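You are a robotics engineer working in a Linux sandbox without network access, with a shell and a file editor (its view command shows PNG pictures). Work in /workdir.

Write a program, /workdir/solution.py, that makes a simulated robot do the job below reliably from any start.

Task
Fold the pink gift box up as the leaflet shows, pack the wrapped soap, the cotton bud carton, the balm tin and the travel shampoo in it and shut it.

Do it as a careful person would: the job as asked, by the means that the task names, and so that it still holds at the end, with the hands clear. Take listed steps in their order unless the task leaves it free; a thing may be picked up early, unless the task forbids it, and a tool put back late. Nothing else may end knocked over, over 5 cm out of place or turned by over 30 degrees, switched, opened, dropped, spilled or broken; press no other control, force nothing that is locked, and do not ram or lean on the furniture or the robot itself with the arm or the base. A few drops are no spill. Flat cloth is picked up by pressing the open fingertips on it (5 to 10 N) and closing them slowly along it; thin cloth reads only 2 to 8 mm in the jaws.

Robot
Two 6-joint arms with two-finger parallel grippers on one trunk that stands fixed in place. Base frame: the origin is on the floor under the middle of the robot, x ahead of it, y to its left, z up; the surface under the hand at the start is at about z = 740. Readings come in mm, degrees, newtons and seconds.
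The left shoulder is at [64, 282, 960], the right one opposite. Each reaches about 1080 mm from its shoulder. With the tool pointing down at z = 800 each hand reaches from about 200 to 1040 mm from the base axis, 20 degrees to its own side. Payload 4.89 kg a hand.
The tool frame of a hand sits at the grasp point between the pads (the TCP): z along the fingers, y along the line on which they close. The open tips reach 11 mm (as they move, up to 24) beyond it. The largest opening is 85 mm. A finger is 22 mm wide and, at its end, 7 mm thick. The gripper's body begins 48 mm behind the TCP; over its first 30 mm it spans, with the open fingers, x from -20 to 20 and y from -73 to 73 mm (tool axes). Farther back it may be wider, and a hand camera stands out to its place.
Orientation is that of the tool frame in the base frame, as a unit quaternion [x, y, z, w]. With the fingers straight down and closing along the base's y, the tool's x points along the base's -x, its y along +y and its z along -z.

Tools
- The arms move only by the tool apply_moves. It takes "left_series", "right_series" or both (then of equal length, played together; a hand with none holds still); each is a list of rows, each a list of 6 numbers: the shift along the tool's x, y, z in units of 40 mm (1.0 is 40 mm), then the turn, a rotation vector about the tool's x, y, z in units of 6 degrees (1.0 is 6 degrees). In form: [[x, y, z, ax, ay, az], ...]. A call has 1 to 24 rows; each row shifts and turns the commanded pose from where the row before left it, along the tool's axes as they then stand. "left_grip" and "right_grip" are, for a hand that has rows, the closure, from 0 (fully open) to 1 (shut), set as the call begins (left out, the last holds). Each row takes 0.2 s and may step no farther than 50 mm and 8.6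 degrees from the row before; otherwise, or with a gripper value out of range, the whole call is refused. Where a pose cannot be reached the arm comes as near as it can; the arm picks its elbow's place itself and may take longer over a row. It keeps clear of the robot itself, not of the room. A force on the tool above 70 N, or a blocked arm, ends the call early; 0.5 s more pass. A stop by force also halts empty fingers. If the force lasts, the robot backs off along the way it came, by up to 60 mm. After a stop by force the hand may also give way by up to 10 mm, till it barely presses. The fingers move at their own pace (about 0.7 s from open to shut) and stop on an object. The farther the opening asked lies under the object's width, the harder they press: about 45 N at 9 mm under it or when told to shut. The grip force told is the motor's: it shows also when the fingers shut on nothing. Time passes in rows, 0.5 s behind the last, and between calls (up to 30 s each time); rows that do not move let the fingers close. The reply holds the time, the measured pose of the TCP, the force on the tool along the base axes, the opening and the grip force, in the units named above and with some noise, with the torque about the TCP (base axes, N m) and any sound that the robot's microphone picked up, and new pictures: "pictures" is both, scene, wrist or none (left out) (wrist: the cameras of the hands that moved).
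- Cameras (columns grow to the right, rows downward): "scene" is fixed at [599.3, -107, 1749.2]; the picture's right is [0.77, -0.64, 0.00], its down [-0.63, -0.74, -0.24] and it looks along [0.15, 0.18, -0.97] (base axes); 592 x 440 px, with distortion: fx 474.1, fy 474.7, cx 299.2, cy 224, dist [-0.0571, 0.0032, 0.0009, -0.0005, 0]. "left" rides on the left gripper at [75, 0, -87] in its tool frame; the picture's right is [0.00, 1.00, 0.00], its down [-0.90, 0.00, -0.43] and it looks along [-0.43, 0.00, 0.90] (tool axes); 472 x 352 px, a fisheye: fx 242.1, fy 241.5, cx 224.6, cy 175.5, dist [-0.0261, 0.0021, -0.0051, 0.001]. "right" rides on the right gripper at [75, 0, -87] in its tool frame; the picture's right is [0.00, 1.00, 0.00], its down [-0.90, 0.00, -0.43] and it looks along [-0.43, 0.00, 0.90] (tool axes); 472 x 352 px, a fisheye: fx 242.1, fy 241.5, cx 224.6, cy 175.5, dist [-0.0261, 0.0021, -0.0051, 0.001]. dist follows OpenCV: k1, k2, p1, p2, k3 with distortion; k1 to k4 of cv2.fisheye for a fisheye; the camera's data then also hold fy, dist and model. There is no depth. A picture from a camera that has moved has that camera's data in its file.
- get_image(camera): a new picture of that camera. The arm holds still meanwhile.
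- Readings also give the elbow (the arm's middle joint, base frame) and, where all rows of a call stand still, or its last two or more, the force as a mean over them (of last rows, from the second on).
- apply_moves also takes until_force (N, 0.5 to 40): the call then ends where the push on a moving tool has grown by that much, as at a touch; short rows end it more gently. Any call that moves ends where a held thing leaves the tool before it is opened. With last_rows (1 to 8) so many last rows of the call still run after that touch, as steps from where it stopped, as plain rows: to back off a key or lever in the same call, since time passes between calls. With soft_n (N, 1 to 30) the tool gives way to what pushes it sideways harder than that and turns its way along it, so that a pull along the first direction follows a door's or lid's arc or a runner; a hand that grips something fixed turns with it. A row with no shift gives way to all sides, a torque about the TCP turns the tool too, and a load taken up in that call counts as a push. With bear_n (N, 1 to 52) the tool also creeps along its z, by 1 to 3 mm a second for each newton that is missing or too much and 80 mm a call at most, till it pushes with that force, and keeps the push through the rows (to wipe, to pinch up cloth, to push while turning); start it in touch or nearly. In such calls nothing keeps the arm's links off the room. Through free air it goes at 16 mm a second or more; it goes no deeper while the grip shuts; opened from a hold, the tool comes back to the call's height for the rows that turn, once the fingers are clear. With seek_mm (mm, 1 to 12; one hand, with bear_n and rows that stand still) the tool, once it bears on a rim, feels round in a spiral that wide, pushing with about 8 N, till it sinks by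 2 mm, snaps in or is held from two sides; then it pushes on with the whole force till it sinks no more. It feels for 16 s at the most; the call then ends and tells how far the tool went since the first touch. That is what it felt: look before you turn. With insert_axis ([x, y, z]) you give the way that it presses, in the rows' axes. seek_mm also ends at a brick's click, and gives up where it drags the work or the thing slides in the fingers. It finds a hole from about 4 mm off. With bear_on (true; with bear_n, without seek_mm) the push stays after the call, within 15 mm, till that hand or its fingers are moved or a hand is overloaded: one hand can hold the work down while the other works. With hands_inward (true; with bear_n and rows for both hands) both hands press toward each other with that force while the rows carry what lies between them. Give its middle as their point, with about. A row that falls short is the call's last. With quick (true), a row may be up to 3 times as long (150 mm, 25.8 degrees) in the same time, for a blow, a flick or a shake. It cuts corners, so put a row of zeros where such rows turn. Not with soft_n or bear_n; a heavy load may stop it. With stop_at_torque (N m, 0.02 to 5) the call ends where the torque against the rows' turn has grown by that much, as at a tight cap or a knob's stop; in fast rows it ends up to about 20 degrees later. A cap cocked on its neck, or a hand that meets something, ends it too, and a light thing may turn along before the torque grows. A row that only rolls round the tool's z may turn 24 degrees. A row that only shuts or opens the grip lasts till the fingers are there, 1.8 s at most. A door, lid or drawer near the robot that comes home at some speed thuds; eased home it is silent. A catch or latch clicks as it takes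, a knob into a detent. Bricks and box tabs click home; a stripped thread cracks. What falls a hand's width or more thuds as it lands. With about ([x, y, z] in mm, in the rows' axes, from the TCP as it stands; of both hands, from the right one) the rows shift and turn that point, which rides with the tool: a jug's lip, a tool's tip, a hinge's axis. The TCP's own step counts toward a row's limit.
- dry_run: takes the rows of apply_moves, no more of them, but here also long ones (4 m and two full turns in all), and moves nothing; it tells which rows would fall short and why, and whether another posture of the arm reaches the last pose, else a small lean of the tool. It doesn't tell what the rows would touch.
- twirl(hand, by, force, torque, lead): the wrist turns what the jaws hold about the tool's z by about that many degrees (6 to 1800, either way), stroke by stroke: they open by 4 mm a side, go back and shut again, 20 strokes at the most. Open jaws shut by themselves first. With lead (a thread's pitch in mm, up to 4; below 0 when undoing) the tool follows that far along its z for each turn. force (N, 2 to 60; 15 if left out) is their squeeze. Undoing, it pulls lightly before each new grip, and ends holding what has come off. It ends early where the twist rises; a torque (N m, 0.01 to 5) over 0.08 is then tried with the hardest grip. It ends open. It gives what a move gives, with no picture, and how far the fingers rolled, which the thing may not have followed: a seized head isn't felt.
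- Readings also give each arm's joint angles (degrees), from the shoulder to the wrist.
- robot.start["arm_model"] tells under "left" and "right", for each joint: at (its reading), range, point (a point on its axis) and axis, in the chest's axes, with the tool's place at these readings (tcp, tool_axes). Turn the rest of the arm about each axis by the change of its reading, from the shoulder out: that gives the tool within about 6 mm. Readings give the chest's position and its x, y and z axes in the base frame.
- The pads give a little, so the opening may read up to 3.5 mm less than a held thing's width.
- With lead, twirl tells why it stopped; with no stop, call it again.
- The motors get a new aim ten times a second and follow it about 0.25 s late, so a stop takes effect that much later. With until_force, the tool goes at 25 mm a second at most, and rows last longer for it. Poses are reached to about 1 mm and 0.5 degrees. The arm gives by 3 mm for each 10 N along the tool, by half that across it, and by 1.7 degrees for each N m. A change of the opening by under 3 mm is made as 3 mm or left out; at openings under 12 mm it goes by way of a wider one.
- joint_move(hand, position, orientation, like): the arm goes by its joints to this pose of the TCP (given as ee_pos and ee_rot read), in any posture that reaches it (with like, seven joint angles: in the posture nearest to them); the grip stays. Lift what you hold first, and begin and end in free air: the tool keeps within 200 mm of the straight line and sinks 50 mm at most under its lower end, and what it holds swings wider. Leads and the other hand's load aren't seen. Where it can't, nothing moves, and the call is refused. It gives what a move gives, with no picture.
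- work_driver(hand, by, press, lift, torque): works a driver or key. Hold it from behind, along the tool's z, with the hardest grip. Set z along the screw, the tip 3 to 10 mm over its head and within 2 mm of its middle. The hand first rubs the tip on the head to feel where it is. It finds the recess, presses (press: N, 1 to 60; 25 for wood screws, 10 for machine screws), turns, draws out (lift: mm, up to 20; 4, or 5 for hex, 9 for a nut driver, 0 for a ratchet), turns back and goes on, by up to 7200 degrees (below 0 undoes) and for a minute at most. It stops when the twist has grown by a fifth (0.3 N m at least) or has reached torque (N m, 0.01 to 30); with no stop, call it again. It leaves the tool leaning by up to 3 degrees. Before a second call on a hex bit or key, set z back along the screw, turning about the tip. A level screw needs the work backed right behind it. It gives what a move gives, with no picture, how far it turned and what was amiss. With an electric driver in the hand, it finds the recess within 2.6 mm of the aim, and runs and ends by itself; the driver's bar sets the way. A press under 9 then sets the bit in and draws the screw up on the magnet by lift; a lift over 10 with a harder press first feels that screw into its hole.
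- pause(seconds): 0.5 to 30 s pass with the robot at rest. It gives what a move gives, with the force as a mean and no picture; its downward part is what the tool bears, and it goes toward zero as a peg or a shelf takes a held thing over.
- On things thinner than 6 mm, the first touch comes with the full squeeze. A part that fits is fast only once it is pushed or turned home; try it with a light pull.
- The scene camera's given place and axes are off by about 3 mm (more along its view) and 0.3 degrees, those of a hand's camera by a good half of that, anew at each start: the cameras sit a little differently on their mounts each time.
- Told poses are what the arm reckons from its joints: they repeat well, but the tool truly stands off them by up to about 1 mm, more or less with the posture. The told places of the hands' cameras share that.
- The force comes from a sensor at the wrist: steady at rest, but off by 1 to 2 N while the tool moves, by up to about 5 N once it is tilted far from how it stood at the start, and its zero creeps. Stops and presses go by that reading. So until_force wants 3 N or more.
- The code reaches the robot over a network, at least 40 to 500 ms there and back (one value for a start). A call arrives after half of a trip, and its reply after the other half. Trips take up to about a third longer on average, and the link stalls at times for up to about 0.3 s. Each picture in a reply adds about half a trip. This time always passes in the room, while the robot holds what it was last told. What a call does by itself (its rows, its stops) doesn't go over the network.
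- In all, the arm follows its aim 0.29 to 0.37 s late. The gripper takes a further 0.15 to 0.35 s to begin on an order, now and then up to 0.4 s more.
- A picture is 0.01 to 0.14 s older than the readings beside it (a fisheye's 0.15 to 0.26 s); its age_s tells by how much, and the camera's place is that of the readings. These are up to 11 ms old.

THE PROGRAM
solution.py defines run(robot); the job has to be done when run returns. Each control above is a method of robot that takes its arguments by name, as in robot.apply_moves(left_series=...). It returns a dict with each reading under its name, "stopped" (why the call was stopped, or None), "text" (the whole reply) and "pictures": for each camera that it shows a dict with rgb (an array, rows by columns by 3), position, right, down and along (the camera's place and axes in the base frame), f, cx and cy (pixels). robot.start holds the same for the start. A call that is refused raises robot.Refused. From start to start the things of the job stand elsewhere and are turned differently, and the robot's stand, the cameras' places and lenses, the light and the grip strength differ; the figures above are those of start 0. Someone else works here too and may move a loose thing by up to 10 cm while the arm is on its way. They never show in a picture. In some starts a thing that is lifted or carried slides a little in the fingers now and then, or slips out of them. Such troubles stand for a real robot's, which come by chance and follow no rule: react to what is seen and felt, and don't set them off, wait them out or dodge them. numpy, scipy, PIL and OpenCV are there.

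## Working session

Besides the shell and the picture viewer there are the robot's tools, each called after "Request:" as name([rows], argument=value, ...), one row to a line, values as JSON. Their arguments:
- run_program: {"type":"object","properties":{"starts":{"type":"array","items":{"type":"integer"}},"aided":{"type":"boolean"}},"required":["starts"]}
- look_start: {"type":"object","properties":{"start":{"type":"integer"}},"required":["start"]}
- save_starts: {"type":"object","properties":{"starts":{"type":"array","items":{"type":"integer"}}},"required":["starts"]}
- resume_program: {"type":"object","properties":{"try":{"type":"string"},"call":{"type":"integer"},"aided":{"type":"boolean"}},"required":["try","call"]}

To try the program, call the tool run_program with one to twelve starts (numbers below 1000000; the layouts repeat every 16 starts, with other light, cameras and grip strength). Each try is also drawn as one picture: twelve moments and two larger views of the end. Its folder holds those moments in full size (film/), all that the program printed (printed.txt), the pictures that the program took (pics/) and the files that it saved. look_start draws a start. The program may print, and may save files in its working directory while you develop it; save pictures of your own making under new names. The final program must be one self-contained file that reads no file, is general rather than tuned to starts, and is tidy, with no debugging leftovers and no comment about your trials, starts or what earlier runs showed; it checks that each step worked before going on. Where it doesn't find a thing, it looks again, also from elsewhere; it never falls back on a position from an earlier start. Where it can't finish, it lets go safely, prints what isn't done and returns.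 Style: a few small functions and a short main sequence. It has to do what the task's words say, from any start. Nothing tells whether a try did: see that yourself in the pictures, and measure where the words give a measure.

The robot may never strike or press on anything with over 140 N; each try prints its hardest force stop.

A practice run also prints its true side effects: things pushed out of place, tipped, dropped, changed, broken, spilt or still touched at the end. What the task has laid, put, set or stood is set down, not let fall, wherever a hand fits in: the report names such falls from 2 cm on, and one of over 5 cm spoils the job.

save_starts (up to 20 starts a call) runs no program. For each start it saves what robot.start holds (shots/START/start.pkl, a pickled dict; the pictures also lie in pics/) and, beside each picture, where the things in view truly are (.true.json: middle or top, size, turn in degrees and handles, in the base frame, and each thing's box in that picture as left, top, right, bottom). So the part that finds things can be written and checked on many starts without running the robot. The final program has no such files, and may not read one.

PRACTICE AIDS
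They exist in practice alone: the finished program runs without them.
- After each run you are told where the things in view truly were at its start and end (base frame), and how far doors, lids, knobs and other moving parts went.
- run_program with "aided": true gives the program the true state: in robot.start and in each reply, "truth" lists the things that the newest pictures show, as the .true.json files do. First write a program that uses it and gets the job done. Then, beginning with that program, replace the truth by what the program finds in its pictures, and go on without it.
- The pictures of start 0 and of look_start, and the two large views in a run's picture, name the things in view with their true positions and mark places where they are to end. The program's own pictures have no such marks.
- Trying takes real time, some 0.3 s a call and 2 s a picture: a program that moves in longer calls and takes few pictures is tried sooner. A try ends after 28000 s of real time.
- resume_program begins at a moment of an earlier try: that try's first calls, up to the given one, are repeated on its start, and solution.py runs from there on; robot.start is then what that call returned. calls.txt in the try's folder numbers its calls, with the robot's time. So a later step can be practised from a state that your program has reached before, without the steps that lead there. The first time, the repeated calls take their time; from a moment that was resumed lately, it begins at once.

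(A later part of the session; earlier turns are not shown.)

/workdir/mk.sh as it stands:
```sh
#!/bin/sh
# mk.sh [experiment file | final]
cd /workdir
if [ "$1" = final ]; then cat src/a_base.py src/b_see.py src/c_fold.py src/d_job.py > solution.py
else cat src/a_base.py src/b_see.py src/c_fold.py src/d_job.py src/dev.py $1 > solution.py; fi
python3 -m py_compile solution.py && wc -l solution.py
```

```bash
cd /workdir && cat src/d_job.py src/dev.py
```

```text
# ---------------------------------------------------------------- moving things

BLANK_MIDDLE = 57  # Y of the flat blank's middle
BITE = 6           # height of the fingertips above a gift's underside
CARRY = 30         # height of a carried gift above the table


def posed_by_middle(x, y, yaw):
    return Frame(*vec(x, y) - BLANK_MIDDLE * cs(yaw + 90), yaw)


def route(box, station):
    """Places of the box on its way to the station: it is drawn clear of the leaflet before it turns."""
    swing = wrap(station.yaw - box.yaw)
    x, y = station.world((0, BLANK_MIDDLE, 0))[:2]
    pivot = (x, y) if abs(swing) < 45 else (x + 35, 0)
    keys = [(*box.world((0, BLANK_MIDDLE, 0))[:2], box.yaw), (*pivot, box.yaw), (*pivot, box.yaw + swing),
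            (x, y, box.yaw + swing)]
    legs = [np.linspace(a, b, 1 + int(np.linalg.norm(np.subtract(a, b) * (1, 1, 4)) / 20 + 1))[1:]
            for a, b in zip(keys, keys[1:])]
    return [posed_by_middle(*key) for key in np.vstack(legs)]


def draggers(box, station):
    """Where and how both hands press on the box, and the box's azimuth on which the left one stands."""
    if box.angles['side', 1] > 45:
        return {HAND_AT[s]: (vec(48 * s, 0, 0), hand(outward(s), 20)) for s in (1, -1)}, 0
    swing = wrap(station.yaw - box.yaw)
    azimuth = round((90 - box.yaw - 10 * np.sign(swing)) / 90) * 90 % 360
    points = {0: (104, 0), 90: (0, 200), 180: (-104, 0), 270: (0, -105)}
    return {HAND_AT[s]: (vec(*points[(azimuth + outward(s)) % 360], 0), hand(azimuth + 90)) for s in (1, -1)}, azimuth


def drag(arms, box, station):
    """Two fingertips draw the box along its route, as far as the hands can turn. Returns its place."""
    fingers, azimuth = draggers(box, station)

    def at(place, z):
        return {h: place.tip(point + UP * z, attitude) for h, (point, attitude) in fingers.items()}

    arms.go(at(box, CLEAR), opening=0)
    seen = refind_box(arms.look(*HANDS), box)[1]
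    if np.linalg.norm(seen.xy - box.xy) > 12 or abs(wrap(seen.yaw - box.yaw)) > 4:
        return seen
    arms.go(at(box, 12))
    arms.go(at(box, 1 - 1.5 * (box.angles['side', 1] < 45)), mm=3)
    way = list(takewhile(lambda place: abs(wrap(place.yaw + azimuth - 90)) < 57, route(box, station)))
    arms.go({h: [at(place, 1 - 1.5 * (box.angles['side', 1] < 45))[h] for place in way] for h in HANDS}, mm=25)
    return Box(*way[-1].xy, way[-1].yaw, box.angles)


def room(box, station, points):
    """How far points lie from what the box sweeps on its route and the hands need at the station."""
    def outside(place, half, front):
        x, y, _ = place.local(np.column_stack([points, np.zeros(len(points))])).T
        return np.hypot(np.maximum(abs(x) - half, 0), np.maximum(abs(y - (280 - front) / 2) - (280 + front) / 2, 0))

    return np.min([outside(station, 165, 195)] + [outside(place, 127, 166) for place in route(box, station)], axis=0)


def stand_by(s):
    return WORLD.tip(vec(600, 300 * s, 220), hand(180 - 60 * s))


def gripping(name, place, s, height):
    """The pose of the hand of side s across a gift whose underside is at this height."""
    gift, easy = GIFTS[name], 180 - 30 * s
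    camera = easy + wrap(place.yaw - easy, 180) if gift.length > gift.width else 180
    return WORLD.tip(vec(*place.xy, height + BITE), hand(camera), gift.width)


def pick_up(arms, name, place, s):
    """Closes in on a gift by sight, grips it gently and lifts it."""
    h, width = HAND_AT[s], GIFTS[name].width
    arms.go({h: gripping(name, place, s, 150), HAND_AT[-s]: stand_by(-s)}, opening=85)
    for height in (90, 30, 30, 30):
        arms.go({h: gripping(name, place, s, height)})
        aimed, place = place, find_gift(arms.look(h), name, place.xy)
        miss = np.inf if place is None else np.linalg.norm(place.xy - aimed.xy)
        if miss > (150 if height > 30 else 25):
            raise Interrupted(f'the {name} is no longer where it was')
        if height == 30 and miss < 6:
            break
    arms.go({h: [gripping(name, place, s, 20)] * 3}, opening=width + 20)
    if arms.go({h: gripping(name, place, s, 0)}, mm=5, until_force=6):
        raise Interrupted(f'a finger met something beside the {name}')
    arms.go({h: arms.aim[h]}, opening=width - 3.5)
    if not arms.grips(h) or abs(arms.opening(h) - width) > 6:
        arms.go({h: arms.aim[h]}, opening=width + 20)
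        raise Interrupted(f'the {name} is not in the fingers')
    arms.carrying = h
    arms.go({h: raised(arms.aim[h], CARRY)}, mm=15)


def set_down(arms, name, h, pose):
    """Lowers the gift till it rests, at about this pose, and lets go of it."""
    arms.go({h: raised(pose, -5)}, mm=3, until_force=3.5)
    arms.carrying = None
    arms.go({h: [arms.aim[h]] * 2}, opening=GIFTS[name].width + 5)
    arms.go({h: raised(arms.aim[h], 22)}, mm=11)


def push_back(arms, box, name, h, attitude):
    """The back of a shut finger pushes a gift that lies across the tray to its home."""
    gift = GIFTS[name]
    start, end = (vec(gift.home[0], y - gift.width / 2 - 13.5, 9) for y in (gift.drop[1] - 6, gift.home[1]))
    arms.go({h: [raised(box.tip(start, attitude), 24)] * 3}, opening=0)
    arms.go({h: [box.tip(start, attitude), box.tip(end, attitude), box.tip(end - (0, 5, 0), attitude)]}, mm=6)


def put_in(arms, box, name, s):
    """Carries the held gift over the tray's side, lowers it where there is room and slides it home."""
    h, gift = HAND_AT[s], GIFTS[name]
    attitude = hand(gift.lengthwise or outward(s))
    pushed = gift.home[1] - gift.drop[1] > 20
    gate = box.tip(vec(200 * s, -60, CARRY + BITE), attitude, gift.width)
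    arms.go({h: gate}, mm=30)
    seen = find_gift(arms.look(h), name, gate[0][:2], 70, CARRY)
    offset = (seen.origin - gate[0]) @ gate[1][:, 0] * attitude[:, 0] if seen else 0

    def above(xy, z):
        return box.tip(vec(*xy, 2 * HALF_CARD + BITE + z) - offset, attitude, gift.width)

    arms.go({h: [raised(gate, 65 - CARRY), above(gift.drop, 62)]}, mm=25)
    touched = arms.go({h: above(gift.drop, 7)}, mm=5, until_force=4)
    height = arms.aim[h][0][2] - above(gift.drop, 0)[0][2] + 4 * touched
    if height > 18:
        arms.go({h: [above(gift.drop, 62), raised(gate, 65 - CARRY), raised(gate, 10 - CARRY)]}, mm=25)
        set_down(arms, name, h, raised(gate, -CARRY))
        raise Interrupted(f'the {name} met something on its way in')
    rest = gift.drop if pushed else gift.home
    arms.go({h: [above(gift.drop, height), above(rest, height)]}, mm=8)
    set_down(arms, name, h, above(rest, 0))
    if pushed:
        push_back(arms, box, name, h, attitude)


# ---------------------------------------------------------------- the job

LOOKOUTS = ((500, 280, 15), (700, 280, 0), (600, 150, 0), (560, 360, 10))


class Bench:
    """Keeps track of the box, its station and the gifts that are still to be packed."""

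    def __init__(self, arms):
        self.arms = arms
        self.box = self.search('pink gift box', find_blank, 2)
        self.gifts = {name: find_gift(self.views, name) for name in GIFTS}
        edge = find_table_edge(self.views) or self.search("table's edge", find_table_edge)
        self.station = Frame(edge + 205, np.interp(edge, (295, 345, 420), (90, 60, 0)), 90)
        for name in GIFTS:
            self.gifts[name] = self.gifts[name] or self.search_gift(name)

    def search(self, what, find, least=1):
        """Looks from one lookout after another till something is found."""
        arms, self.views = self.arms, []
        arms.rise(*HANDS, height=260)
        for count, (x, y, lean) in enumerate(LOOKOUTS, 1):
            arms.go({HAND_AT[s]: WORLD.tip(vec(x, y * s, 290), hand(180, lean, 0)) for s in (1, -1)}, opening=85)
            if arms.mount['left'] is CAMERA_MOUNT:
                arms.mount = {h: true_mount(view, arms.pose(h)) for h, view in zip(HANDS, arms.look(*HANDS))}
            self.views += arms.look(*HANDS) + [View(arms.picture('scene'))]
            found = count >= least and find(self.views)
            if found:
                return found
        raise Unfinished(f'the {what} was not found')

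    def search_gift(self, name):
        return self.search(name, lambda views: find_gift(views, name))

    def watch(self, angles=()):
        """Looks at the box from both sides; its creases may by now have these angles."""
        arms, before, angles = self.arms, self.box, dict(angles)
        arms.rise(*HANDS, height=190)
        place = Frame(*before.xy, 90)
        arms.go({HAND_AT[s]: place.tip(vec(130 * s, 50, 190), hand(outward(s), 20)) for s in (1, -1)}, opening=0)
        views = arms.look(*HANDS)
        guesses = [Box(*before.xy, before.yaw, {**before.angles, **angles})] + [before] * bool(angles)
        self.box = min((refind_box(views, guess, list(angles)) for guess in guesses), key=lambda fit: fit[0])[1]
        self.views = views + [View(arms.picture('scene'))]
        self.gifts = {name: find_gift(self.views, name) or place for name, place in self.gifts.items()}

    def side_of(self, place):
        return 1 if place.xy[1] > self.station.xy[1] else -1

    def parking(self, name):
        """The nearest free spot for a gift that is in the way."""
        x = self.station.xy[0] - 205
        spots = np.array([(x + dx, y) for dx in range(80, 361, 20) for y in range(-360, 361, 20)], float)
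        others = [np.linalg.norm(spots - place.xy, axis=1) for other, place in self.gifts.items() if other != name]
        lack = np.maximum(65 - room(self.box, self.station, spots), 110 - np.min(others + [110 + 0 * spots[:, 0]], axis=0))
        return spots[np.argmin(np.linalg.norm(spots - self.gifts[name].xy, axis=1) + 30 * np.maximum(lack, 0))]

    def park(self, name):
        arms, spot = self.arms, self.parking(name)
        place = self.gifts[name]
        s = self.side_of(Frame(*(spot + place.xy) / 2, 0))
        h = HAND_AT[s]
        pick_up(arms, name, place, s)
        position, axes = arms.aim[h]
        there = vec(*spot, position[2] - CARRY), axes
        arms.go({h: [raised(there, CARRY), raised(there, 12)]}, mm=25)
        self.gifts[name] = Frame(*spot, place.yaw)
        set_down(arms, name, h, there)

    def attempt(self, action, *args):
        """Runs an action; a move that is interrupted leaves the next look to tell what to do."""
        try:
            return action(*args)
        except Interrupted as reason:
            print('Looking again:', reason)
            self.arms.let_go()

    def make_ready(self):
        """Moves gifts out of the way and the box to its station, where need be."""
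        for _ in range(14):
            near = [name for name, place in self.gifts.items()
                    if room(self.box, self.station, [place.xy])[0] < GIFTS[name].length / 2 + 12]
            off = np.abs([*self.box.xy - self.station.xy, wrap(self.box.yaw - 90)])
            if near:
                self.attempt(self.park, near[0])
            elif np.any(off > ((22, 40, 8) if self.box.angles['side', 1] > 45 else (6, 20, 3))):
                self.box = self.attempt(drag, self.arms, self.box, self.station) or self.box
            else:
                return
            self.watch()
        raise Unfinished('the box could not be brought to the edge of the table')

    def fold(self, what, action, args, goal):
        """Does a step till its creases are seen to be bent far enough."""
        for _ in range(3):
            self.make_ready()
            self.attempt(action, self.arms, self.box, *args)
            self.watch({name: angle for name, (angle, _) in goal.items()})
            if all(self.box.angles[name] >= least for name, (_, least) in goal.items()):
                return
        raise Unfinished(f'{what} did not work')

    def packed(self, name):
        place = find_gift(self.views, name, self.box.xy, base=2 * HALF_CARD)
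        return place is not None and np.all(np.abs(self.box.local(place.origin)[:2]) < (55, 45))

    def fetch(self, name):
        s = self.side_of(self.gifts[name])
        pick_up(self.arms, name, self.gifts[name], s)
        put_in(self.arms, self.box, name, s)

    def pack(self, name):
        for _ in range(4):
            self.make_ready()
            self.attempt(self.fetch, name)
            del self.gifts[name]
            self.watch()
            if self.packed(name):
                return
            self.gifts[name] = find_gift(self.views, name) or self.search_gift(name)
        raise Unfinished(f'packing the {name} did not work')


# Each step with the creases that it bends: the angle that each should keep and the least that will do.
FOLDS = (
    *[('raising a side', fold_side, [s], {('side', s): (90, 75)}) for s in (1, -1)],
    *[('turning the ears in', fold_ears, [s], {('back ear', s): (90, 60), ('front ear', s): (90, 60)})
      for s in (-1, 1)],
    ('raising the front wall', raise_front, [], {'front': (45, 25), 'rim': (10, -90), 'inner': (5, -90)}),
    ('rolling the front wall over', roll_front, [], {'front': (90, 80), 'rim': (90, 60), 'inner': (90, 60)}),
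    ('raising the back wall', raise_back, [], {'back': (40, 22)}),
    ('folding the flap', fold_flap, [], {'flap': (45, 25), 'back': (6, -90)}),
    *[('folding a wing', fold_wing, [s], {('wing', s): (93, 78), 'back': (8, -90)}) for s in (-1, 1)],
    ('raising the lid', raise_back, [], {'back': (45, 28)}),
)
SHUTTING = ('shutting the lid', shut, [], {'back': (88, 82), 'lid': (94, 90), 'flap': (85, 45)})


def run(robot):
    arms = Arms(robot)
    try:
        bench = Bench(arms)
        for step in FOLDS:
            bench.fold(*step)
        for name in GIFTS:
            bench.pack(name)
        bench.fold(*SHUTTING)
        print('The box is folded, packed and shut.')
    except (Unfinished, robot.Refused) as reason:
        print('Not done:', reason)
        with suppress(Unfinished, robot.Refused):
            arms.let_go()
            arms.rise(*HANDS, height=220)


# ======== dev
import pickle, time, traceback
np.set_printoptions(precision=1, suppress=True, linewidth=200)
LOG = open('log.txt', 'w'); TR = {}; N = [0, 0]
TRACE = open('trace.txt', 'w'); TRACE_FRAME = [WORLD]
def log(*a): print(*a, file=LOG, flush=True)
SHORT = {'right lid wing':('wing',1),'left lid wing':('wing',-1),'right back ear':('back ear',1),'left back ear':('back ear',-1),'right front ear':('front ear',1),'left front ear':('front ear',-1),'right side':('side',1),'left side':('side',-1),'lid':'lid','back wall':'back','lid flap':'flap','front wall':'front','wall top':'rim','inner wall':'inner'}
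def nm(k): return k if isinstance(k, str) else ''.join(w[0] for w in k[0].split()) + '+-'[k[1] < 0]
class Spy:
    def __init__(s, robot): s.robot = robot; s.start = robot.start; s.Refused = robot.Refused; s.t = 0
    def __getattr__(s, name):
        def call(**kw):
            r = getattr(s.robot, name)(**kw); N[0] += 1; s.t = r.get('time_s', s.t)
            for t in r.get('truth', []) or []: TR[t['name']] = t
            extra = [l for l in r['text'].split('\n') if name != 'get_image' and not l.startswith(('time_s', 'left_', 'right_', 'chest', 'left joints', 'right joints', 'taken', 'head pan')) and 'changed by as much' not in l and 'stops so far' not in l and l.strip()]
            if extra: log(f'   [{N[0]}] note:', ' / '.join(extra)[:260])
            if name != 'get_image':
                st = [f for f in traceback.extract_stack() if f.name not in ('call', 'go', 'g', '_attempt')][-2:]
                def hand_(h):
                    R = Rotation.from_quat(r[h + '_ee_rot']).as_matrix(); w = r[h + '_gripper_width']; F = TRACE_FRAME[0]
                    return f"{h[0].upper()}{F.local(np.array(r[h + '_ee_pos']) + R[:, 2] * reach(w))} F{np.array(r[h + '_contact_force']) @ F.axes} w{w:.1f} g{r[h + '_grasp_force']:.0f}"
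                print(N[0], f'{s.t:.1f}', '>'.join(f'{f.name}:{f.lineno}' for f in st), *map(hand_, HANDS), 'STOP' * bool(r['stopped']), file=TRACE, flush=True)
            if 'pink gift box' in TR: TRACE_FRAME[0] = Frame(*TR['pink gift box']['centre'][:2], TR['pink gift box']['yaw'])
            F = max(np.linalg.norm(r.get(h + '_contact_force', 0)) for h in HANDS)
            if F > 56: log(f'   [{N[0]}] force {F:.0f}', [f.name for f in traceback.extract_stack()[-5:-1]])
            return r
        return call
def true_angles(): return {k: TR['pink gift box ' + n]['now'] for n, k in SHORT.items() if 'pink gift box ' + n in TR}
def gift_err(name, p):
    t = TR.get(name)
    return p and t and vec(*p.xy - t['centre'][:2], wrap(p.yaw - t['yaw'] - 90 * (name[0] == 't'), 180) * (name[0] != 'b'))
LAST = {}
def report(b, tag, keys=()):
    t = TR.get('pink gift box'); A = true_angles(); x = b.box
    ch = {k: v for k, v in A.items() if abs(v - LAST.get(k, 0)) > 2.5 or k in keys}; LAST.update(ch)
    log(f'[{N[0]}] t={b.arms.robot.t:.0f} {tag} off{vec(*x.xy - b.station.xy, wrap(x.yaw - 90))}', t and f"err{vec(*x.xy - t['centre'][:2], wrap(x.yaw - t['yaw']))}" + (f" tilt{t['tilt']}" if t['tilt'] else ''),
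        *[f'{nm(k)}={x.angles[k]:.0f}/{ch.get(k, np.nan):.0f}' for k in {**dict.fromkeys(keys), **ch}])
    pickle.dump(dict(pics=[v.camera for v in b.views], truth=dict(TR), box=(*x.xy, x.yaw, x.angles), keys=list(keys)), open(f'w{N[0]:03}.pkl', 'wb'))
def wrap_method(cls, name, after=None, before=None):
    f = getattr(cls, name)
    def g(self, *a, **k):
        if before: before(self, *a)
        r = f(self, *a, **k)
        if after: after(self, r, *a)
        return r
    setattr(cls, name, g)
wrap_method(Bench, 'watch', lambda b, r, ang=(): report(b, 'watch', dict(ang)))
def _init(b, r, arms):
    log('mount', *[m - CAMERA_MOUNT for m in arms.mount.values()], 'station', b.station.xy, *[gift_err(n, p) for n, p in b.gifts.items()]); report(b, 'survey')
wrap_method(Bench, '__init__', _init)
def _attempt(self, action, *args):
    log(f'[{N[0]}] >', action.__name__, *[a for a in args if isinstance(a, (str, int))])
    try: return action(*args)
    except Interrupted as reason:
        log(f'[{N[0]}] INTERRUPTED', str(reason)[:200], [f.name + ':' + str(f.lineno) for f in traceback.extract_tb(reason.__traceback__)][1:]); print('Looking again:', reason); self.arms.let_go()
Bench.attempt = _attempt
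_find = find_gift
def find_gift(views, name, near=None, radius=150, base=0):
    p = _find(views, name, near, radius, base)
    if near is not None:
        t = TR.get(name); log(f'   [{N[0]}] see {name[:6]} base{base:.0f}', gift_err(name, p), t and (t['centre'][2], t['tilt']))
        pickle.dump(dict(pics=[v.camera for v in views], truth=dict(TR), args=(name, near, radius, base)), open(f'g{N[0]:03}.pkl', 'wb'))
    return p
def inside(b):
    t = TR.get('pink gift box')
    if t:
        F = Frame(*t['centre'][:2], t['yaw'])
        log('   inside', *[f"{n[:4]}{vec(*F.local(np.array(TR[n]['centre'])), wrap(TR[n]['yaw'] - t['yaw'], 180), TR[n]['tilt']).round().astype(int)}" for n in GIFTS if n in TR and n not in b.gifts])
wrap_method(Bench, 'pack', lambda b, r, n: inside(b))
def resumed(robot, edge, box, angles, gifts=tuple(GIFTS)):
    arms = Arms(Spy(robot)); b = Bench.__new__(Bench); b.arms = arms
    b.station = Frame(edge + 205, np.interp(edge, (295, 345, 420), (90, 60, 0)), 90); b.box = Box(*box, angles)
    b.gifts = {}; b.search('x', lambda v: 1, 1); b.gifts = {n: find_gift(b.views, n) for n in gifts}; b.watch(); return b
TRAY = {**{(n, s): 90 for n in ('side', 'back ear', 'front ear') for s in (1, -1)}, 'front': 90, 'rim': 90, 'inner': 90}
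OPEN = {**TRAY, 'back': 45, 'flap': 45, ('wing', 1): 93, ('wing', -1): 93}
_run = run
def run(robot):
    t0 = time.time()
    try: experiment(robot)
    except Exception: log(traceback.format_exc()[-900:])
    log(f'real {time.time() - t0:.0f}s')
def experiment(robot): _run(Spy(robot))
def T(arms, tag, box=None, h='left', cam=None, keys=('front', 'rim', 'inner')):
    p = arms.picture(cam or h); A = true_angles(); t = TR.get('pink gift box'); F = Frame(*t['centre'][:2], t['yaw'])
    P, R = arms.pose(h); tip = F.local(P + R[:, 2] * reach(arms.opening(h)))
    log(f'[{N[0]}] {tag}', f'w{arms.opening(h):.1f} g{arms.reply[h + "_grasp_force"]:.0f} tip{tip} F{arms.force(h) @ F.axes}', *[f'{nm(k)}={A.get(k, np.nan):.0f}' for k in keys], vec(*t['centre'], t['yaw'], t['tilt']))
    cv2.imwrite(f'T{N[0]:03}.png', p['rgb'][..., ::-1])
def dry(arms, ways):
    n = max(map(len, ways.values())); steps = [{h: w[min(i, len(w) - 1)] for h, w in ways.items()} for i in range(n)]
    r = arms.robot.robot.dry_run(**{h + '_series': arms.rows(h, steps) for h in ways})
    return r['text'].replace('\n', ' / ')
class DryArms(Arms):
    def __init__(s, real): s.real = real; s.aim = dict(real.aim); s.keys = []; s.mount = real.mount
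    def pose(s, h): return s.aim[h]
    def opening(s, h): return 10
    def pause(s, t): pass
    def go(s, ways, mm=40, opening=None, **o):
        ways = {h: [w] if isinstance(w, tuple) else w for h, w in ways.items()}; n = max(map(len, ways.values()))
        tag = [f'{f.name}:{f.lineno}' for f in traceback.extract_stack()[-3:-1]][-1]
        for i in range(n):
            s.aim = {**s.aim, **{h: w[min(i, len(w) - 1)] for h, w in ways.items()}}
            last = s.keys[-1][1] if s.keys else None
            if not last or i == n - 1 or i % 3 == 0 or max(np.linalg.norm(last[h][0] - s.aim[h][0]) for h in HANDS) > 50:
                if not last or max(np.linalg.norm(last[h][0] - s.aim[h][0]) + 100 * np.abs(last[h][1] - s.aim[h][1]).max() for h in HANDS) > 14: s.keys.append((f'{tag}.{i}', s.aim))
        return 'until_force' in o
def watch_pose(a, box):
    a.rise(*HANDS, height=190); place = Frame(*box.xy, 90)
    a.go({HAND_AT[s]: place.tip(vec(130 * s, 50, 190), hand(outward(s), 20)) for s in (1, -1)})
def dry_step(arms, box, action, *args):
    import re
    a = DryArms(arms); watch_pose(a, box); a.keys = a.keys[-1:]; action(a, box, *args); watch_pose(a, box); out = []
    for i in range(0, len(a.keys), 20):
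        part = a.keys[:1] * (i > 0) + a.keys[max(0, i - 1):i + 20]
        try: t = dry(arms, {h: [k[1][h] for k in part] for h in HANDS})
        except Exception as e: t = 'REFUSED ' + str(e)[:80]
        if 'every row' not in t:
            for m in re.finditer(r'(left|right) hand would fall short: row ([\d, ]+) \((.*?)\)', t): out.append(f"{m[1]} {[part[int(k) - 1][0] for k in m[2].split(',')][:4]} {m[3][:90]}")
            if not out: out.append(t[:200])
    return out
```

```bash
cd /workdir && ./mk.sh
```

```text
1135 solution.py
```

Request:
run_program(starts=[16,17,22,24,25,26], aided=true)

```text
start 16: the program ran to its end; ended at 806 s after 430 calls; force stops 0; side effects: none; picture: runs/035_start16/film.png
truly, at the start (base frame, mm): pink gift box middle [811.0, 54.0, 741.0], turned 76.0 degrees; wrapped soap middle [739.0, 249.0, 749.0], turned 151.0 degrees; pink gift box inside top [809.0, 54.0, 743.0], turned 76.0 degrees; cotton bud carton middle [756.0, 350.0, 749.0], turned -28.0 degrees; balm tin middle [833.0, -296.0, 749.0], turned -129.0 degrees; travel shampoo middle [882.0, -150.0, 749.0], turned -169.0 degrees; pink gift box right back ear middle [748.0, 177.0, 741.0], turned to 0.0 degrees (shut 90.0, open 0.0); pink gift box right lid wing middle [659.0, 190.0, 741.0], turned to 0.0 degrees (shut 90.0, open 0.0); pink gift box left back ear middle [697.0, -24.0, 741.0], turned to 0.0 degrees (shut 90.0, open 0.0); pink gift box left lid wing middle [612.0, 8.0, 741.0], turned to 0.0 degrees (shut 90.0, open 0.0); pink gift box right side middle [837.0, 155.0, 741.0], turned to 0.0 degrees (shut 90.0, open 0.0); pink gift box left side middle [785.0, -47.0, 741.0], turned to 0.0 degrees (shut 90.0, open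 0.0); pink gift box lid middle [638.0, 98.0, 741.0], turned to 0.0 degrees (shut 90.0, open 0.0); pink gift box back wall middle [722.0, 77.0, 741.0], turned to -0.0 degrees (shut 90.0, open 0.0); pink gift box lid flap middle [559.0, 119.0, 741.0], turned to 0.0 degrees (shut 90.0, open 0.0); pink gift box right front ear middle [928.0, 131.0, 741.0], turned to -0.0 degrees (shut 90.0, open 0.0)
truly, at the end (base frame, mm): pink gift box middle [667.0, 1.0, 741.0], turned 88.0 degrees; pink gift box inside top [665.0, 1.0, 743.0], turned 88.0 degrees; pink gift box left lid wing middle [660.0, -75.0, 768.0], turned to 93.8 degrees (shut 90.0, open 0.0); pink gift box left side middle [664.0, -80.0, 764.0], turned to 90.0 degrees (shut 90.0, open 0.0); pink gift box right lid wing middle [664.0, 77.0, 768.0], turned to 93.3 degrees (shut 90.0, open 0.0); pink gift box right side middle [669.0, 83.0, 764.0], turned to 90.1 degrees (shut 90.0, open 0.0); pink gift box lid middle [660.0, 1.0, 785.0], turned to 94.2 degrees (shut 90.0, open 0.0); pink gift box back wall middle [597.0, 3.0, 764.0], turned to 87.3 degrees (shut 90.0, open 0.0); pink gift box wall top middle [733.0, -1.0, 786.0], turned to 94.8 degrees (shut 90.0, open 0.0); pink gift box inner wall middle [729.0, -1.0, 764.0], turned to 84.3 degrees (shut 90.0, open 0.0); pink gift box front wall middle [736.0, -1.0, 764.0], turned to 89.4 degrees (shut 90.0, open 0.0)
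truly, parts that move: pink gift box right back ear turns from 90 (shut) to 0 (open) degrees: 0 at the start, -53.6 to 158.2 on the way, 89.4 at the end; pink gift box right lid wing turns from 90 (shut) to 0 (open) degrees: 0 at the start, 0 to 157.3 on the way, 93.3 at the end; pink gift box left back ear turns from 90 (shut) to 0 (open) degrees: 0 at the start, -56.9 to 156.5 on the way, 89.4 at the end; pink gift box left lid wing turns from 90 (shut) to 0 (open) degrees: 0 at the start, 0 to 158.1 on the way, 93.8 at the end; pink gift box right side turns from 90 (shut) to 0 (open) degrees: 0 at the start, 0 to 153 on the way, 90.1 at the end; pink gift box left side turns from 90 (shut) to 0 (open) degrees: 0 at the start, 0 to 154 on the way, 90 at the end; pink gift box lid turns from 90 (shut) to 0 (open) degrees: 0 at the start, -2.3 to 94.2 on the way, 94.2 at the end; pink gift box back wall turns from 90 (shut) to 0 (open) degrees: -0 at the start, -0 to 90.7 on the way, 87.3 at the end
The box is folded, packed and shut.

start 17: the program ran to its end; ended at 873 s after 440 calls; force stops 0; side effects: none; picture: runs/035_start17/film.png
truly, at the start (base frame, mm): pink gift box middle [762.0, 54.0, 741.0], turned 109.0 degrees; wrapped soap middle [646.0, 351.0, 749.0], turned -95.0 degrees; pink gift box inside top [760.0, 53.0, 743.0], turned 109.0 degrees; cotton bud carton middle [816.0, 398.0, 749.0], turned -90.0 degrees; balm tin middle [781.0, -297.0, 749.0], turned 160.0 degrees; travel shampoo middle [872.0, -137.0, 749.0], turned -43.0 degrees; pink gift box left lid wing middle [620.0, -93.0, 741.0], turned to 0.0 degrees (shut 90.0, open 0.0); pink gift box left back ear middle [709.0, -74.0, 741.0], turned to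 0.0 degrees (shut 90.0, open 0.0); pink gift box right side middle [728.0, 153.0, 741.0], turned to 0.0 degrees (shut 90.0, open 0.0); pink gift box lid middle [593.0, -3.0, 741.0], turned to 0.0 degrees (shut 90.0, open 0.0); pink gift box right front ear middle [818.0, 183.0, 741.0], turned to -0.0 degrees (shut 90.0, open 0.0); pink gift box right back ear middle [642.0, 123.0, 741.0], turned to 0.0 degrees (shut 90.0, open 0.0); pink gift box lid flap middle [515.0, -29.0, 741.0], turned to 0.0 degrees (shut 90.0, open 0.0); pink gift box back wall middle [675.0, 25.0, 741.0], turned to -0.0 degrees (shut 90.0, open 0.0); pink gift box left side middle [795.0, -45.0, 741.0], turned to 0.0 degrees (shut 90.0, open 0.0); pink gift box right lid wing middle [560.0, 85.0, 741.0], turned to 0.0 degrees (shut 90.0, open 0.0)
truly, at the end (base frame, mm): pink gift box inside top [662.0, 1.0, 743.0], turned 90.0 degrees; pink gift box left lid wing middle [660.0, -74.0, 771.0], turned to 93.6 degrees (shut 90.0, open 0.0); pink gift box right lid wing middle [659.0, 77.0, 771.0], turned to 93.9 degrees (shut 90.0, open 0.0); pink gift box left side middle [665.0, -80.0, 764.0], turned to 90.0 degrees (shut 90.0, open 0.0); pink gift box right side middle [663.0, 83.0, 764.0], turned to 90.0 degrees (shut 90.0, open 0.0); pink gift box lid middle [657.0, 1.0, 787.0], turned to 92.0 degrees (shut 90.0, open 0.0); pink gift box back wall middle [594.0, 1.0, 764.0], turned to 87.1 degrees (shut 90.0, open 0.0); pink gift box wall top middle [730.0, 2.0, 786.0], turned to 94.8 degrees (shut 90.0, open 0.0); pink gift box inner wall middle [726.0, 2.0, 764.0], turned to 84.3 degrees (shut 90.0, open 0.0); pink gift box front wall middle [733.0, 2.0, 764.0], turned to 89.4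 degrees (shut 90.0, open 0.0)
truly, parts that move: pink gift box left lid wing turns from 90 (shut) to 0 (open) degrees: 0 at the start, 0 to 157.5 on the way, 93.6 at the end; pink gift box left back ear turns from 90 (shut) to 0 (open) degrees: 0 at the start, -57 to 156.6 on the way, 89.4 at the end; pink gift box right side turns from 90 (shut) to 0 (open) degrees: 0 at the start, 0 to 152.9 on the way, 90 at the end; pink gift box lid turns from 90 (shut) to 0 (open) degrees: 0 at the start, -2.3 to 92 on the way, 92 at the end; pink gift box right front ear turns from 90 (shut) to 0 (open) degrees: -0 at the start, -53 to 151.1 on the way, 89.6 at the end; pink gift box right back ear turns from 90 (shut) to 0 (open) degrees: 0 at the start, -52.9 to 159.3 on the way, 89.4 at the end; pink gift box lid flap turns from 90 (shut) to 0 (open) degrees: 0 at the start, -0.4 to 96.6 on the way, 87.3 at the end; pink gift box back wall turns from 90 (shut) to 0 (open) degrees: -0 at the start, -0 to 90.7 on the way, 87.1 at the end
Looking again: a finger found nothing to press on
The box is folded, packed and shut.

start 22: the program ran to its end; ended at 1007 s after 495 calls; force stops 0; side effects: none; picture: runs/035_start22/film.png
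truly, at the start (base frame, mm): pink gift box middle [717.0, -70.0, 741.0], turned 65.0 degrees; wrapped soap middle [759.0, 213.0, 749.0], turned -86.0 degrees; pink gift box inside top [715.0, -69.0, 743.0], turned 65.0 degrees; cotton bud carton middle [585.0, 251.0, 749.0], turned -85.0 degrees; balm tin middle [706.0, -365.0, 749.0], turned 115.0 degrees; travel shampoo middle [927.0, -295.0, 749.0], turned 159.0 degrees; pink gift box right back ear middle [679.0, 63.0, 741.0], turned to 0.0 degrees (shut 90.0, open 0.0); pink gift box right lid wing middle [593.0, 92.0, 741.0], turned to 0.0 degrees (shut 90.0, open 0.0); pink gift box left side middle [673.0, -164.0, 741.0], turned to 0.0 degrees (shut 90.0, open 0.0); pink gift box left back ear middle [590.0, -125.0, 741.0], turned to 0.0 degrees (shut 90.0, open 0.0); pink gift box right side middle [761.0, 24.0, 741.0], turned to 0.0 degrees (shut 90.0, open 0.0); pink gift box left front ear middle [758.0, -204.0, 741.0], turned to -0.0 degrees (shut 90.0, open 0.0); pink gift box left lid wing middle [513.0, -78.0, 741.0], turned to 0.0 degrees (shut 90.0, open 0.0); pink gift box back wall middle [634.0, -31.0, 741.0], turned to -0.0 degrees (shut 90.0, open 0.0); pink gift box lid middle [556.0, 6.0, 741.0], turned to 0.0 degrees (shut 90.0, open 0.0); pink gift box front wall middle [800.0, -109.0, 741.0], turned to -0.0 degrees (shut 90.0, open 0.0)
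truly, at the end (base frame, mm): pink gift box middle [569.0, 61.0, 741.0], turned 86.0 degrees; pink gift box inside top [567.0, 61.0, 743.0], turned 86.0 degrees; pink gift box left lid wing middle [559.0, -15.0, 770.0], turned to 94.1 degrees (shut 90.0, open 0.0); pink gift box right lid wing middle [570.0, 137.0, 770.0], turned to 94.0 degrees (shut 90.0, open 0.0); pink gift box left side middle [563.0, -21.0, 764.0], turned to 90.0 degrees (shut 90.0, open 0.0); pink gift box right side middle [574.0, 142.0, 764.0], turned to 90.2 degrees (shut 90.0, open 0.0); pink gift box lid middle [562.0, 61.0, 787.0], turned to 92.6 degrees (shut 90.0, open 0.0); pink gift box back wall middle [499.0, 65.0, 764.0], turned to 87.2 degrees (shut 90.0, open 0.0); pink gift box wall top middle [635.0, 56.0, 786.0], turned to 94.8 degrees (shut 90.0, open 0.0); pink gift box inner wall middle [631.0, 56.0, 764.0], turned to 84.3 degrees (shut 90.0, open 0.0); pink gift box front wall middle [638.0, 56.0, 764.0], turned to 89.4 degrees (shut 90.0, open 0.0)
truly, parts that move: pink gift box right back ear turns from 90 (shut) to 0 (open) degrees: 0 at the start, -56.7 to 159.5 on the way, 89.4 at the end; pink gift box right lid wing turns from 90 (shut) to 0 (open) degrees: 0 at the start, 0 to 158.3 on the way, 94 at the end; pink gift box left side turns from 90 (shut) to 0 (open) degrees: 0 at the start, 0 to 151.8 on the way, 90 at the end; pink gift box left back ear turns from 90 (shut) to 0 (open) degrees: 0 at the start, -49.2 to 158.2 on the way, 89.4 at the end; pink gift box right side turns from 90 (shut) to 0 (open) degrees: 0 at the start, 0 to 153.9 on the way, 90.2 at the end; pink gift box left front ear turns from 90 (shut) to 0 (open) degrees: -0 at the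 start, -49.2 to 151.3 on the way, 89.6 at the end; pink gift box left lid wing turns from 90 (shut) to 0 (open) degrees: 0 at the start, 0 to 158.4 on the way, 94.1 at the end; pink gift box back wall turns from 90 (shut) to 0 (open) degrees: -0 at the start, -0 to 90.7 on the way, 87.2 at the end
Looking again: the wrapped soap is no longer where it was
Looking again: stopped in row 2 (left hand): the held thing left the tool; the commanded pose is now the measured one
Looking again: stopped in row 2 (left hand): the held thing left the tool; the commanded pose is now the measured one
The box is folded, packed and shut.

start 24: the program ran to its end; ended at 997 s after 511 calls; force stops 0; side effects: none; picture: runs/035_start24/film.png
truly, at the start (base frame, mm): pink gift box middle [519.0, -31.0, 741.0], turned -26.0 degrees; wrapped soap middle [796.0, 266.0, 749.0], turned -38.0 degrees; pink gift box inside top [520.0, -29.0, 743.0], turned -26.0 degrees; cotton bud carton middle [800.0, -54.0, 749.0], turned -25.0 degrees; balm tin middle [534.0, -335.0, 749.0], turned 122.0 degrees; travel shampoo middle [657.0, -187.0, 749.0], turned -87.0 degrees; pink gift box lid flap middle [633.0, 204.0, 741.0], turned to 0.0 degrees (shut 90.0, open 0.0); pink gift box lid middle [597.0, 130.0, 741.0], turned to 0.0 degrees (shut 90.0, open 0.0); pink gift box left lid wing middle [514.0, 173.0, 741.0], turned to 0.0 degrees (shut 90.0, open 0.0); pink gift box right lid wing middle [683.0, 92.0, 741.0], turned to 0.0 degrees (shut 90.0, open 0.0); pink gift box right front ear middle [572.0, -161.0, 741.0], turned to -0.0 degrees (shut 90.0, open 0.0); pink gift box inner wall middle [457.0, -159.0, 741.0], turned to 0.0 degrees (shut 90.0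, open 0.0); pink gift box wall top middle [468.0, -136.0, 741.0], turned to -0.0 degrees (shut 90.0, open 0.0); pink gift box front wall middle [479.0, -113.0, 741.0], turned to -0.0 degrees (shut 90.0, open 0.0); pink gift box back wall middle [559.0, 52.0, 741.0], turned to -0.0 degrees (shut 90.0, open 0.0); pink gift box right side middle [613.0, -76.0, 741.0], turned to 0.0 degrees (shut 90.0, open 0.0)
truly, at the end (base frame, mm): pink gift box middle [564.0, 59.0, 741.0], turned 88.0 degrees; pink gift box inside top [563.0, 59.0, 743.0], turned 88.0 degrees; pink gift box left lid wing middle [558.0, -17.0, 770.0], turned to 93.9 degrees (shut 90.0, open 0.0); pink gift box right lid wing middle [563.0, 135.0, 770.0], turned to 94.3 degrees (shut 90.0, open 0.0); pink gift box left side middle [562.0, -23.0, 764.0], turned to 90.0 degrees (shut 90.0, open 0.0); pink gift box right side middle [567.0, 140.0, 764.0], turned to 90.0 degrees (shut 90.0, open 0.0); pink gift box lid middle [557.0, 59.0, 787.0], turned to 92.5 degrees (shut 90.0, open 0.0); pink gift box back wall middle [494.0, 61.0, 764.0], turned to 87.2 degrees (shut 90.0, open 0.0); pink gift box wall top middle [630.0, 56.0, 786.0], turned to 94.8 degrees (shut 90.0, open 0.0); pink gift box inner wall middle [627.0, 56.0, 764.0], turned to 84.2 degrees (shut 90.0, open 0.0); pink gift box front wall middle [634.0, 56.0, 764.0], turned to 89.4 degrees (shut 90.0, open 0.0)
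truly, parts that move: pink gift box lid flap turns from 90 (shut) to 0 (open) degrees: 0 at the start, -0.4 to 96.2 on the way, 87 at the end; pink gift box lid turns from 90 (shut) to 0 (open) degrees: 0 at the start, -2.3 to 92.5 on the way, 92.5 at the end; pink gift box left lid wing turns from 90 (shut) to 0 (open) degrees: 0 at the start, 0 to 158 on the way, 93.9 at the end; pink gift box right lid wing turns from 90 (shut) to 0 (open) degrees: 0 at the start, 0 to 158.6 on the way, 94.3 at the end; pink gift box right front ear turns from 90 (shut) to 0 (open) degrees: -0 at the start, -58.5 to 149.5 on the way, 89.6 at the end; pink gift box inner wall turns from 90 (shut) to 0 (open) degrees: 0 at the start, -1.2 to 108 on the way, 84.2 at the end; pink gift box wall top turns from 90 (shut) to 0 (open) degrees: -0 at the start, -0 to 97.6 on the way, 94.8 at the end; pink gift box front wall turns from 90 (shut) to 0 (open) degrees: -0 at the start, -0 to 90.6 on the way, 89.4 at the end
Looking again: stopped in row 2 (right hand): the held thing left the tool; the commanded pose is now the measured one
The box is folded, packed and shut.

start 25: the program ran to its end; ended at 873 s after 374 calls; force stops 0; side effects: none; picture: runs/035_start25/film.png
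truly, at the start (base frame, mm): pink gift box middle [795.0, 99.0, 741.0], turned -177.0 degrees; wrapped soap middle [995.0, 408.0, 749.0], turned -135.0 degrees; pink gift box inside top [795.0, 98.0, 743.0], turned -177.0 degrees; cotton bud carton middle [590.0, 350.0, 749.0], turned 129.0 degrees; balm tin middle [617.0, -52.0, 749.0], turned 130.0 degrees; travel shampoo middle [728.0, -261.0, 749.0], turned -73.0 degrees; pink gift box right lid wing middle [712.0, -87.0, 741.0], turned to 0.0 degrees (shut 90.0, open 0.0); pink gift box right back ear middle [697.0, 2.0, 741.0], turned to 0.0 degrees (shut 90.0, open 0.0); pink gift box right front ear middle [685.0, 187.0, 741.0], turned to -0.0 degrees (shut 90.0, open 0.0); pink gift box right side middle [691.0, 93.0, 741.0], turned to 0.0 degrees (shut 90.0, open 0.0); pink gift box lid middle [806.0, -79.0, 741.0], turned to -0.0 degrees (shut 90.0, open 0.0); pink gift box lid flap middle [811.0, -160.0, 741.0], turned to 0.0 degrees (shut 90.0, open 0.0); pink gift box inner wall middle [786.0, 242.0, 741.0], turned to 0.0 degrees (shut 90.0, open 0.0); pink gift box wall top middle [788.0, 217.0, 741.0], turned to -0.0 degrees (shut 90.0, open 0.0); pink gift box back wall middle [801.0, 8.0, 741.0], turned to -0.0 degrees (shut 90.0, open 0.0); pink gift box front wall middle [789.0, 191.0, 741.0], turned to -0.0 degrees (shut 90.0, open 0.0)
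truly, at the end (base frame, mm): pink gift box middle [613.0, 21.0, 741.0], turned 91.0 degrees; wrapped soap middle [995.0, 408.0, 749.0], turned -135.0 degrees; pink gift box inside top [611.0, 21.0, 743.0], turned 91.0 degrees; cotton bud carton middle [590.0, 350.0, 749.0], turned 129.0 degrees; balm tin middle [619.0, -320.0, 749.0], turned 130.0 degrees; travel shampoo middle [745.0, -278.0, 749.0], turned -72.0 degrees; pink gift box left lid wing middle [479.0, -58.0, 833.0], turned to 92.8 degrees (shut 90.0, open 0.0); pink gift box right lid wing middle [476.0, 94.0, 833.0], turned to 93.3 degrees (shut 90.0, open 0.0); pink gift box lid flap middle [424.0, 18.0, 884.0], turned to 47.3 degrees (shut 90.0, open 0.0); pink gift box right side middle [611.0, 102.0, 764.0], turned to 90.0 degrees (shut 90.0, open 0.0); pink gift box left side middle [614.0, -61.0, 764.0], turned to 90.0 degrees (shut 90.0, open 0.0); pink gift box lid middle [467.0, 18.0, 820.0], turned to 0.6 degrees (shut 90.0, open 0.0); pink gift box left back ear middle [550.0, -36.0, 764.0], turned to 94.2 degrees (shut 90.0, open 0.0); pink gift box right back ear middle [549.0, 76.0, 764.0], turned to 95.8 degrees (shut 90.0, open 0.0); pink gift box back wall middle [528.0, 19.0, 758.0], turned to 45.4 degrees (shut 90.0, open 0.0); pink gift box wall top middle [679.0, 22.0, 786.0], turned to 94.6 degrees (shut 90.0, open 0.0)
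truly, parts that move: pink gift box right lid wing turns from 90 (shut) to 0 (open) degrees: 0 at the start, 0 to 156.7 on the way, 93.3 at the end; pink gift box right back ear turns from 90 (shut) to 0 (open) degrees: 0 at the start, -57.6 to 161.9 on the way, 95.8 at the end; pink gift box right front ear turns from 90 (shut) to 0 (open) degrees: -0 at the start, -57.6 to 150.3 on the way, 89.6 at the end; pink gift box right side turns from 90 (shut) to 0 (open) degrees: 0 at the start, 0 to 154.2 on the way, 90 at the end; pink gift box lid turns from 90 (shut) to 0 (open) degrees: -0 at the start, -2.2 to 13.5 on the way, 0.6 at the end; pink gift box lid flap turns from 90 (shut) to 0 (open) degrees: 0 at the start, -0.1 to 95.5 on the way, 47.3 at the end; pink gift box inner wall turns from 90 (shut) to 0 (open) degrees: 0 at the start, -1.3 to 109.3 on the way, 84.5 at the end; pink gift box wall top turns from 90 (shut) to 0 (open) degrees: -0 at the start, -0 to 97.2 on the way, 94.6 at the end
Looking again: a hand could not reach its place
Looking again: a hand could not reach its place
Looking again: a hand could not reach its place
Looking again: a hand could not reach its place
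Not done: packing the wrapped soap did not work

start 26: the program ran to its end; ended at 1014 s after 474 calls; force stops 0; side effects: none; picture: runs/035_start26/film.png
truly, at the start (base frame, mm): pink gift box middle [789.0, 97.0, 741.0], turned -162.0 degrees; wrapped soap middle [857.0, 435.0, 749.0], turned -93.0 degrees; pink gift box inside top [789.0, 95.0, 743.0], turned -162.0 degrees; cotton bud carton middle [707.0, 422.0, 749.0], turned 102.0 degrees; balm tin middle [655.0, -108.0, 749.0], turned 78.0 degrees; travel shampoo middle [547.0, 74.0, 749.0], turned 48.0 degrees; pink gift box right back ear middle [718.0, -22.0, 741.0], turned to 0.0 degrees (shut 90.0, open 0.0); pink gift box right lid wing middle [755.0, -105.0, 741.0], turned to 0.0 degrees (shut 90.0, open 0.0); pink gift box right side middle [690.0, 65.0, 741.0], turned to 0.0 degrees (shut 90.0, open 0.0); pink gift box back wall middle [817.0, 9.0, 741.0], turned to -0.0 degrees (shut 90.0, open 0.0); pink gift box lid middle [843.0, -73.0, 741.0], turned to -0.0 degrees (shut 90.0, open 0.0); pink gift box right front ear middle [661.0, 154.0, 741.0], turned to -0.0 degrees (shut 90.0, open 0.0); pink gift box lid flap middle [869.0, -151.0, 741.0], turned to 0.0 degrees (shut 90.0, open 0.0); pink gift box inner wall middle [745.0, 233.0, 741.0], turned to 0.0 degrees (shut 90.0, open 0.0); pink gift box wall top middle [753.0, 209.0, 741.0], turned to -0.0 degrees (shut 90.0, open 0.0); pink gift box front wall middle [761.0, 184.0, 741.0], turned to -0.0 degrees (shut 90.0, open 0.0)
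truly, at the end (base frame, mm): pink gift box middle [611.0, 23.0, 741.0], turned 91.0 degrees; pink gift box inside top [609.0, 23.0, 743.0], turned 91.0 degrees; pink gift box right lid wing middle [605.0, 99.0, 769.0], turned to 93.8 degrees (shut 90.0, open 0.0); pink gift box right side middle [610.0, 105.0, 764.0], turned to 90.5 degrees (shut 90.0, open 0.0); pink gift box left side middle [612.0, -58.0, 764.0], turned to 90.2 degrees (shut 90.0, open 0.0); pink gift box lid middle [604.0, 23.0, 786.0], turned to 93.5 degrees (shut 90.0, open 0.0); pink gift box back wall middle [541.0, 22.0, 764.0], turned to 87.2 degrees (shut 90.0, open 0.0); pink gift box wall top middle [677.0, 24.0, 786.0], turned to 94.8 degrees (shut 90.0, open 0.0); pink gift box inner wall middle [673.0, 24.0, 764.0], turned to 84.3 degrees (shut 90.0, open 0.0); pink gift box front wall middle [680.0, 24.0, 764.0], turned to 89.4 degrees (shut 90.0, open 0.0)
truly, parts that move: pink gift box right back ear turns from 90 (shut) to 0 (open) degrees: 0 at the start, -55.6 to 160.4 on the way, 89.4 at the end; pink gift box right lid wing turns from 90 (shut) to 0 (open) degrees: 0 at the start, 0 to 158 on the way, 93.8 at the end; pink gift box right side turns from 90 (shut) to 0 (open) degrees: 0 at the start, 0 to 153.6 on the way, 90.5 at the end; pink gift box back wall turns from 90 (shut) to 0 (open) degrees: -0 at the start, -0 to 90.7 on the way, 87.2 at the end; pink gift box lid turns from 90 (shut) to 0 (open) degrees: -0 at the start, -2.3 to 93.5 on the way, 93.5 at the end; pink gift box right front ear turns from 90 (shut) to 0 (open) degrees: -0 at the start, -55.6 to 150.5 on the way, 89.6 at the end; pink gift box lid flap turns from 90 (shut) to 0 (open) degrees: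 0 at the start, -0.2 to 95.2 on the way, 86 at the end; pink gift box inner wall turns from 90 (shut) to 0 (open) degrees: 0 at the start, 0 to 109.5 on the way, 84.3 at the end
The box is folded, packed and shut.
```

```bash
cd /workdir && ./S.sh 035
```

```text
== 035_start16  [651.5 0.] err [2.9, 1.1, 0.8] real 1537s
parksham@14 drag@35 drag@48 side1@61 side-1@83 ears-1@105 ears1@125 front@145 roll_front@172 back@198 flap@215 wing-1@238 wing1@260 back@282 fetchsoap@300 fetchcart@326 fetchtin@354 fetchsham@380 shut@406
s+90 s-91 front48 front89 flap46 w-94 w+94 lid94 flap85
inside wrap[39 24 12 -89 0] cott[-32 35 12 -1 0] balm[39 -30 12 -38 0] trav[-37 -18 12 -90 1]
[406] see travel base3 [0.4 11.7 1.] (752.0, 1)
The box is folded, packed and shut.
== 035_start17  [650.5 0.] err [3.3, 0.6, 0.6] real 1535s
parksham@14 drag@35 drag@48 side1@61 side-1@83 ears-1@105 ears1@125 front@145 front@159 roll_front@182 back@208 flap@225 wing-1@248 wing1@270 back@292 fetchsoap@310 fetchcart@336 fetchtin@364 fetchsham@390 shut@416
s+90 s-91 front0 front49 front89 flap46 w-94 w+94 lid92 flap87
inside wrap[37 24 12 89 0] cott[-29 37 12 0 0] balm[37 -31 12 70 0] trav[-19 -18 12 -89 1]
[153] INTERRUPTED a finger found nothing to press on ['raise_front:560', 'prise:482', 'touch:236']
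The box is folded, packed and shut.
== 035_start22  [551 59.2] err [3.3, 1.2, 1.3] real 1751s
parksoap@14 parksoap@27 parksoap@44 parkcart@65 parkcart@82 drag@103 drag@116 side1@129 side-1@151 ears-1@173 ears1@193 front@213 roll_front@236 back@263 flap@280 wing-1@303 wing1@325 back@347 fetchsoap@365 fetchcart@391 fetchtin@419 fetchsham@445 shut@471
s+91 s-90 front49 front89 flap47 w-94 w+94 lid93 flap87
inside wrap[38 23 12 -90 0] cott[-30 35 12 -1 0] balm[37 -30 12 25 0] trav[-35 -18 12 89 1]
[21] INTERRUPTED the wrapped soap is no longer where it was ['park:924', 'pick_up:805']
[38] INTERRUPTED stopped in row 2 (left hand): the held thing left the tool; the commanded pose is now the measured one ['park:924', 'pick_up:816', 'go:220']
[76] INTERRUPTED stopped in row 2 (left hand): the held thing left the tool; the commanded pose is now the measured one ['park:924', 'pick_up:816', 'go:220']
The box is folded, packed and shut.
== 035_start24  [555.5 55.6] err [1.8, 0.9, 0.8] real 1705s
parkcart@14 parksham@35 drag@56 drag@69 drag@82 drag@95 drag@108 side1@121 side-1@143 ears-1@165 ears1@185 front@205 roll_front@228 back@256 flap@273 wing-1@296 wing1@318 back@340 fetchsoap@358 fetchcart@384 fetchcart@407 fetchtin@435 fetchsham@461 shut@487
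s+91 s-90 front48 front89 flap47 w-94 w+94 lid92 flap87
inside wrap[37 23 12 89 0] cott[-30 34 12 1 0] balm[37 -33 12 31 0] trav[-21 -19 12 -90 1]
[395] INTERRUPTED stopped in row 2 (right hand): the held thing left the tool; the commanded pose is now the measured one ['fetch:970', 'pick_up:816', 'go:220']
[401] see cotton base3 None (749.0, 0)
The box is folded, packed and shut.
== 035_start25  [603 17.6] err [1.9, 0.8, 0.6] real 1533s
parktin@14 parksham@35 drag@56 drag@69 drag@82 drag@95 side1@108 side-1@130 ears-1@152 ears1@172 front@192 roll_front@215 back@243 flap@260 wing-1@283 wing1@305 back@327 fetchsoap@345 fetchsoap@352 fetchsoap@359 fetchsoap@366
s+91 s-91 front45 front89 flap47 w-93 w+93

[346] note: left hand out of reach, approached as far as the arm can: row 19 (row 19: joint 3 at its end (1 is at the shoulder); short by 10.0 mm and 2.0 degrees)
[346] INTERRUPTED a hand could not reach its place ['fetch:970', 'pick_up:799', 'go:220']
[347] note: left hand out of reach, approached as far as the arm can: row 1 (row 1: joint 3 at its end (1 is at the shoulder); short by 22.0 mm and 0.0 degrees)
[352] see wrappe base3 None (749.0, 0)
[353] note: left hand out of reach, approached as far as the arm can: row 19 (row 19: joint 3 at its end (1 is at the shoulder); short by 9.0 mm and 2.0 degrees)
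[353] INTERRUPTED a hand could not reach its place ['fetch:970', 'pick_up:799', 'go:220']
[354] note: left hand out of reach, approached as far as the arm can: row 1 (row 1: joint 3 at its end (1 is at the shoulder); short by 22.0 mm and 0.0 degrees)
[359] see wrappe base3 None (749.0, 0)
[360] note: left hand out of reach, approached as far as the arm can: row 19 (row 19: joint 3 at its end (1 is at the shoulder); short by 9.0 mm and 2.0 degrees)
[360] INTERRUPTED a hand could not reach its place ['fetch:970', 'pick_up:799', 'go:220']
[361] note: left hand out of reach, approached as far as the arm can: row 1 (row 1: joint 3 at its end (1 is at the shoulder); short by 22.0 mm and 0.0 degrees)
[366] see wrappe base3 None (749.0, 0)
[367] note: left hand out of reach, approached as far as the arm can: row 19 (row 19: joint 3 at its end (1 is at the shoulder); short by 9.0 mm and 2.0 degrees)
[367] INTERRUPTED a hand could not reach its place ['fetch:970', 'pick_up:799', 'go:220']
Not done: packing the wrapped soap did not work
== 035_start26  [599.5 20.4] err [1.6, 0.8, 0.7] real 1824s
parktin@14 parksham@35 drag@56 drag@70 drag@83 drag@96 side1@109 side-1@131 ears-1@153 ears1@173 front@193 roll_front@216 back@242 flap@259 wing-1@282 wing1@304 back@326 fetchsoap@344 fetchcart@370 fetchtin@398 fetchsham@424 shut@450
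s+91 s-91 front49 front89 flap47 w-93 w+94 lid94 flap86
inside wrap[37 22 12 -90 0] cott[-29 35 12 -1 0] balm[38 -33 12 -11 0] trav[-19 -19 12 -89 1]
The box is folded, packed and shut.
```

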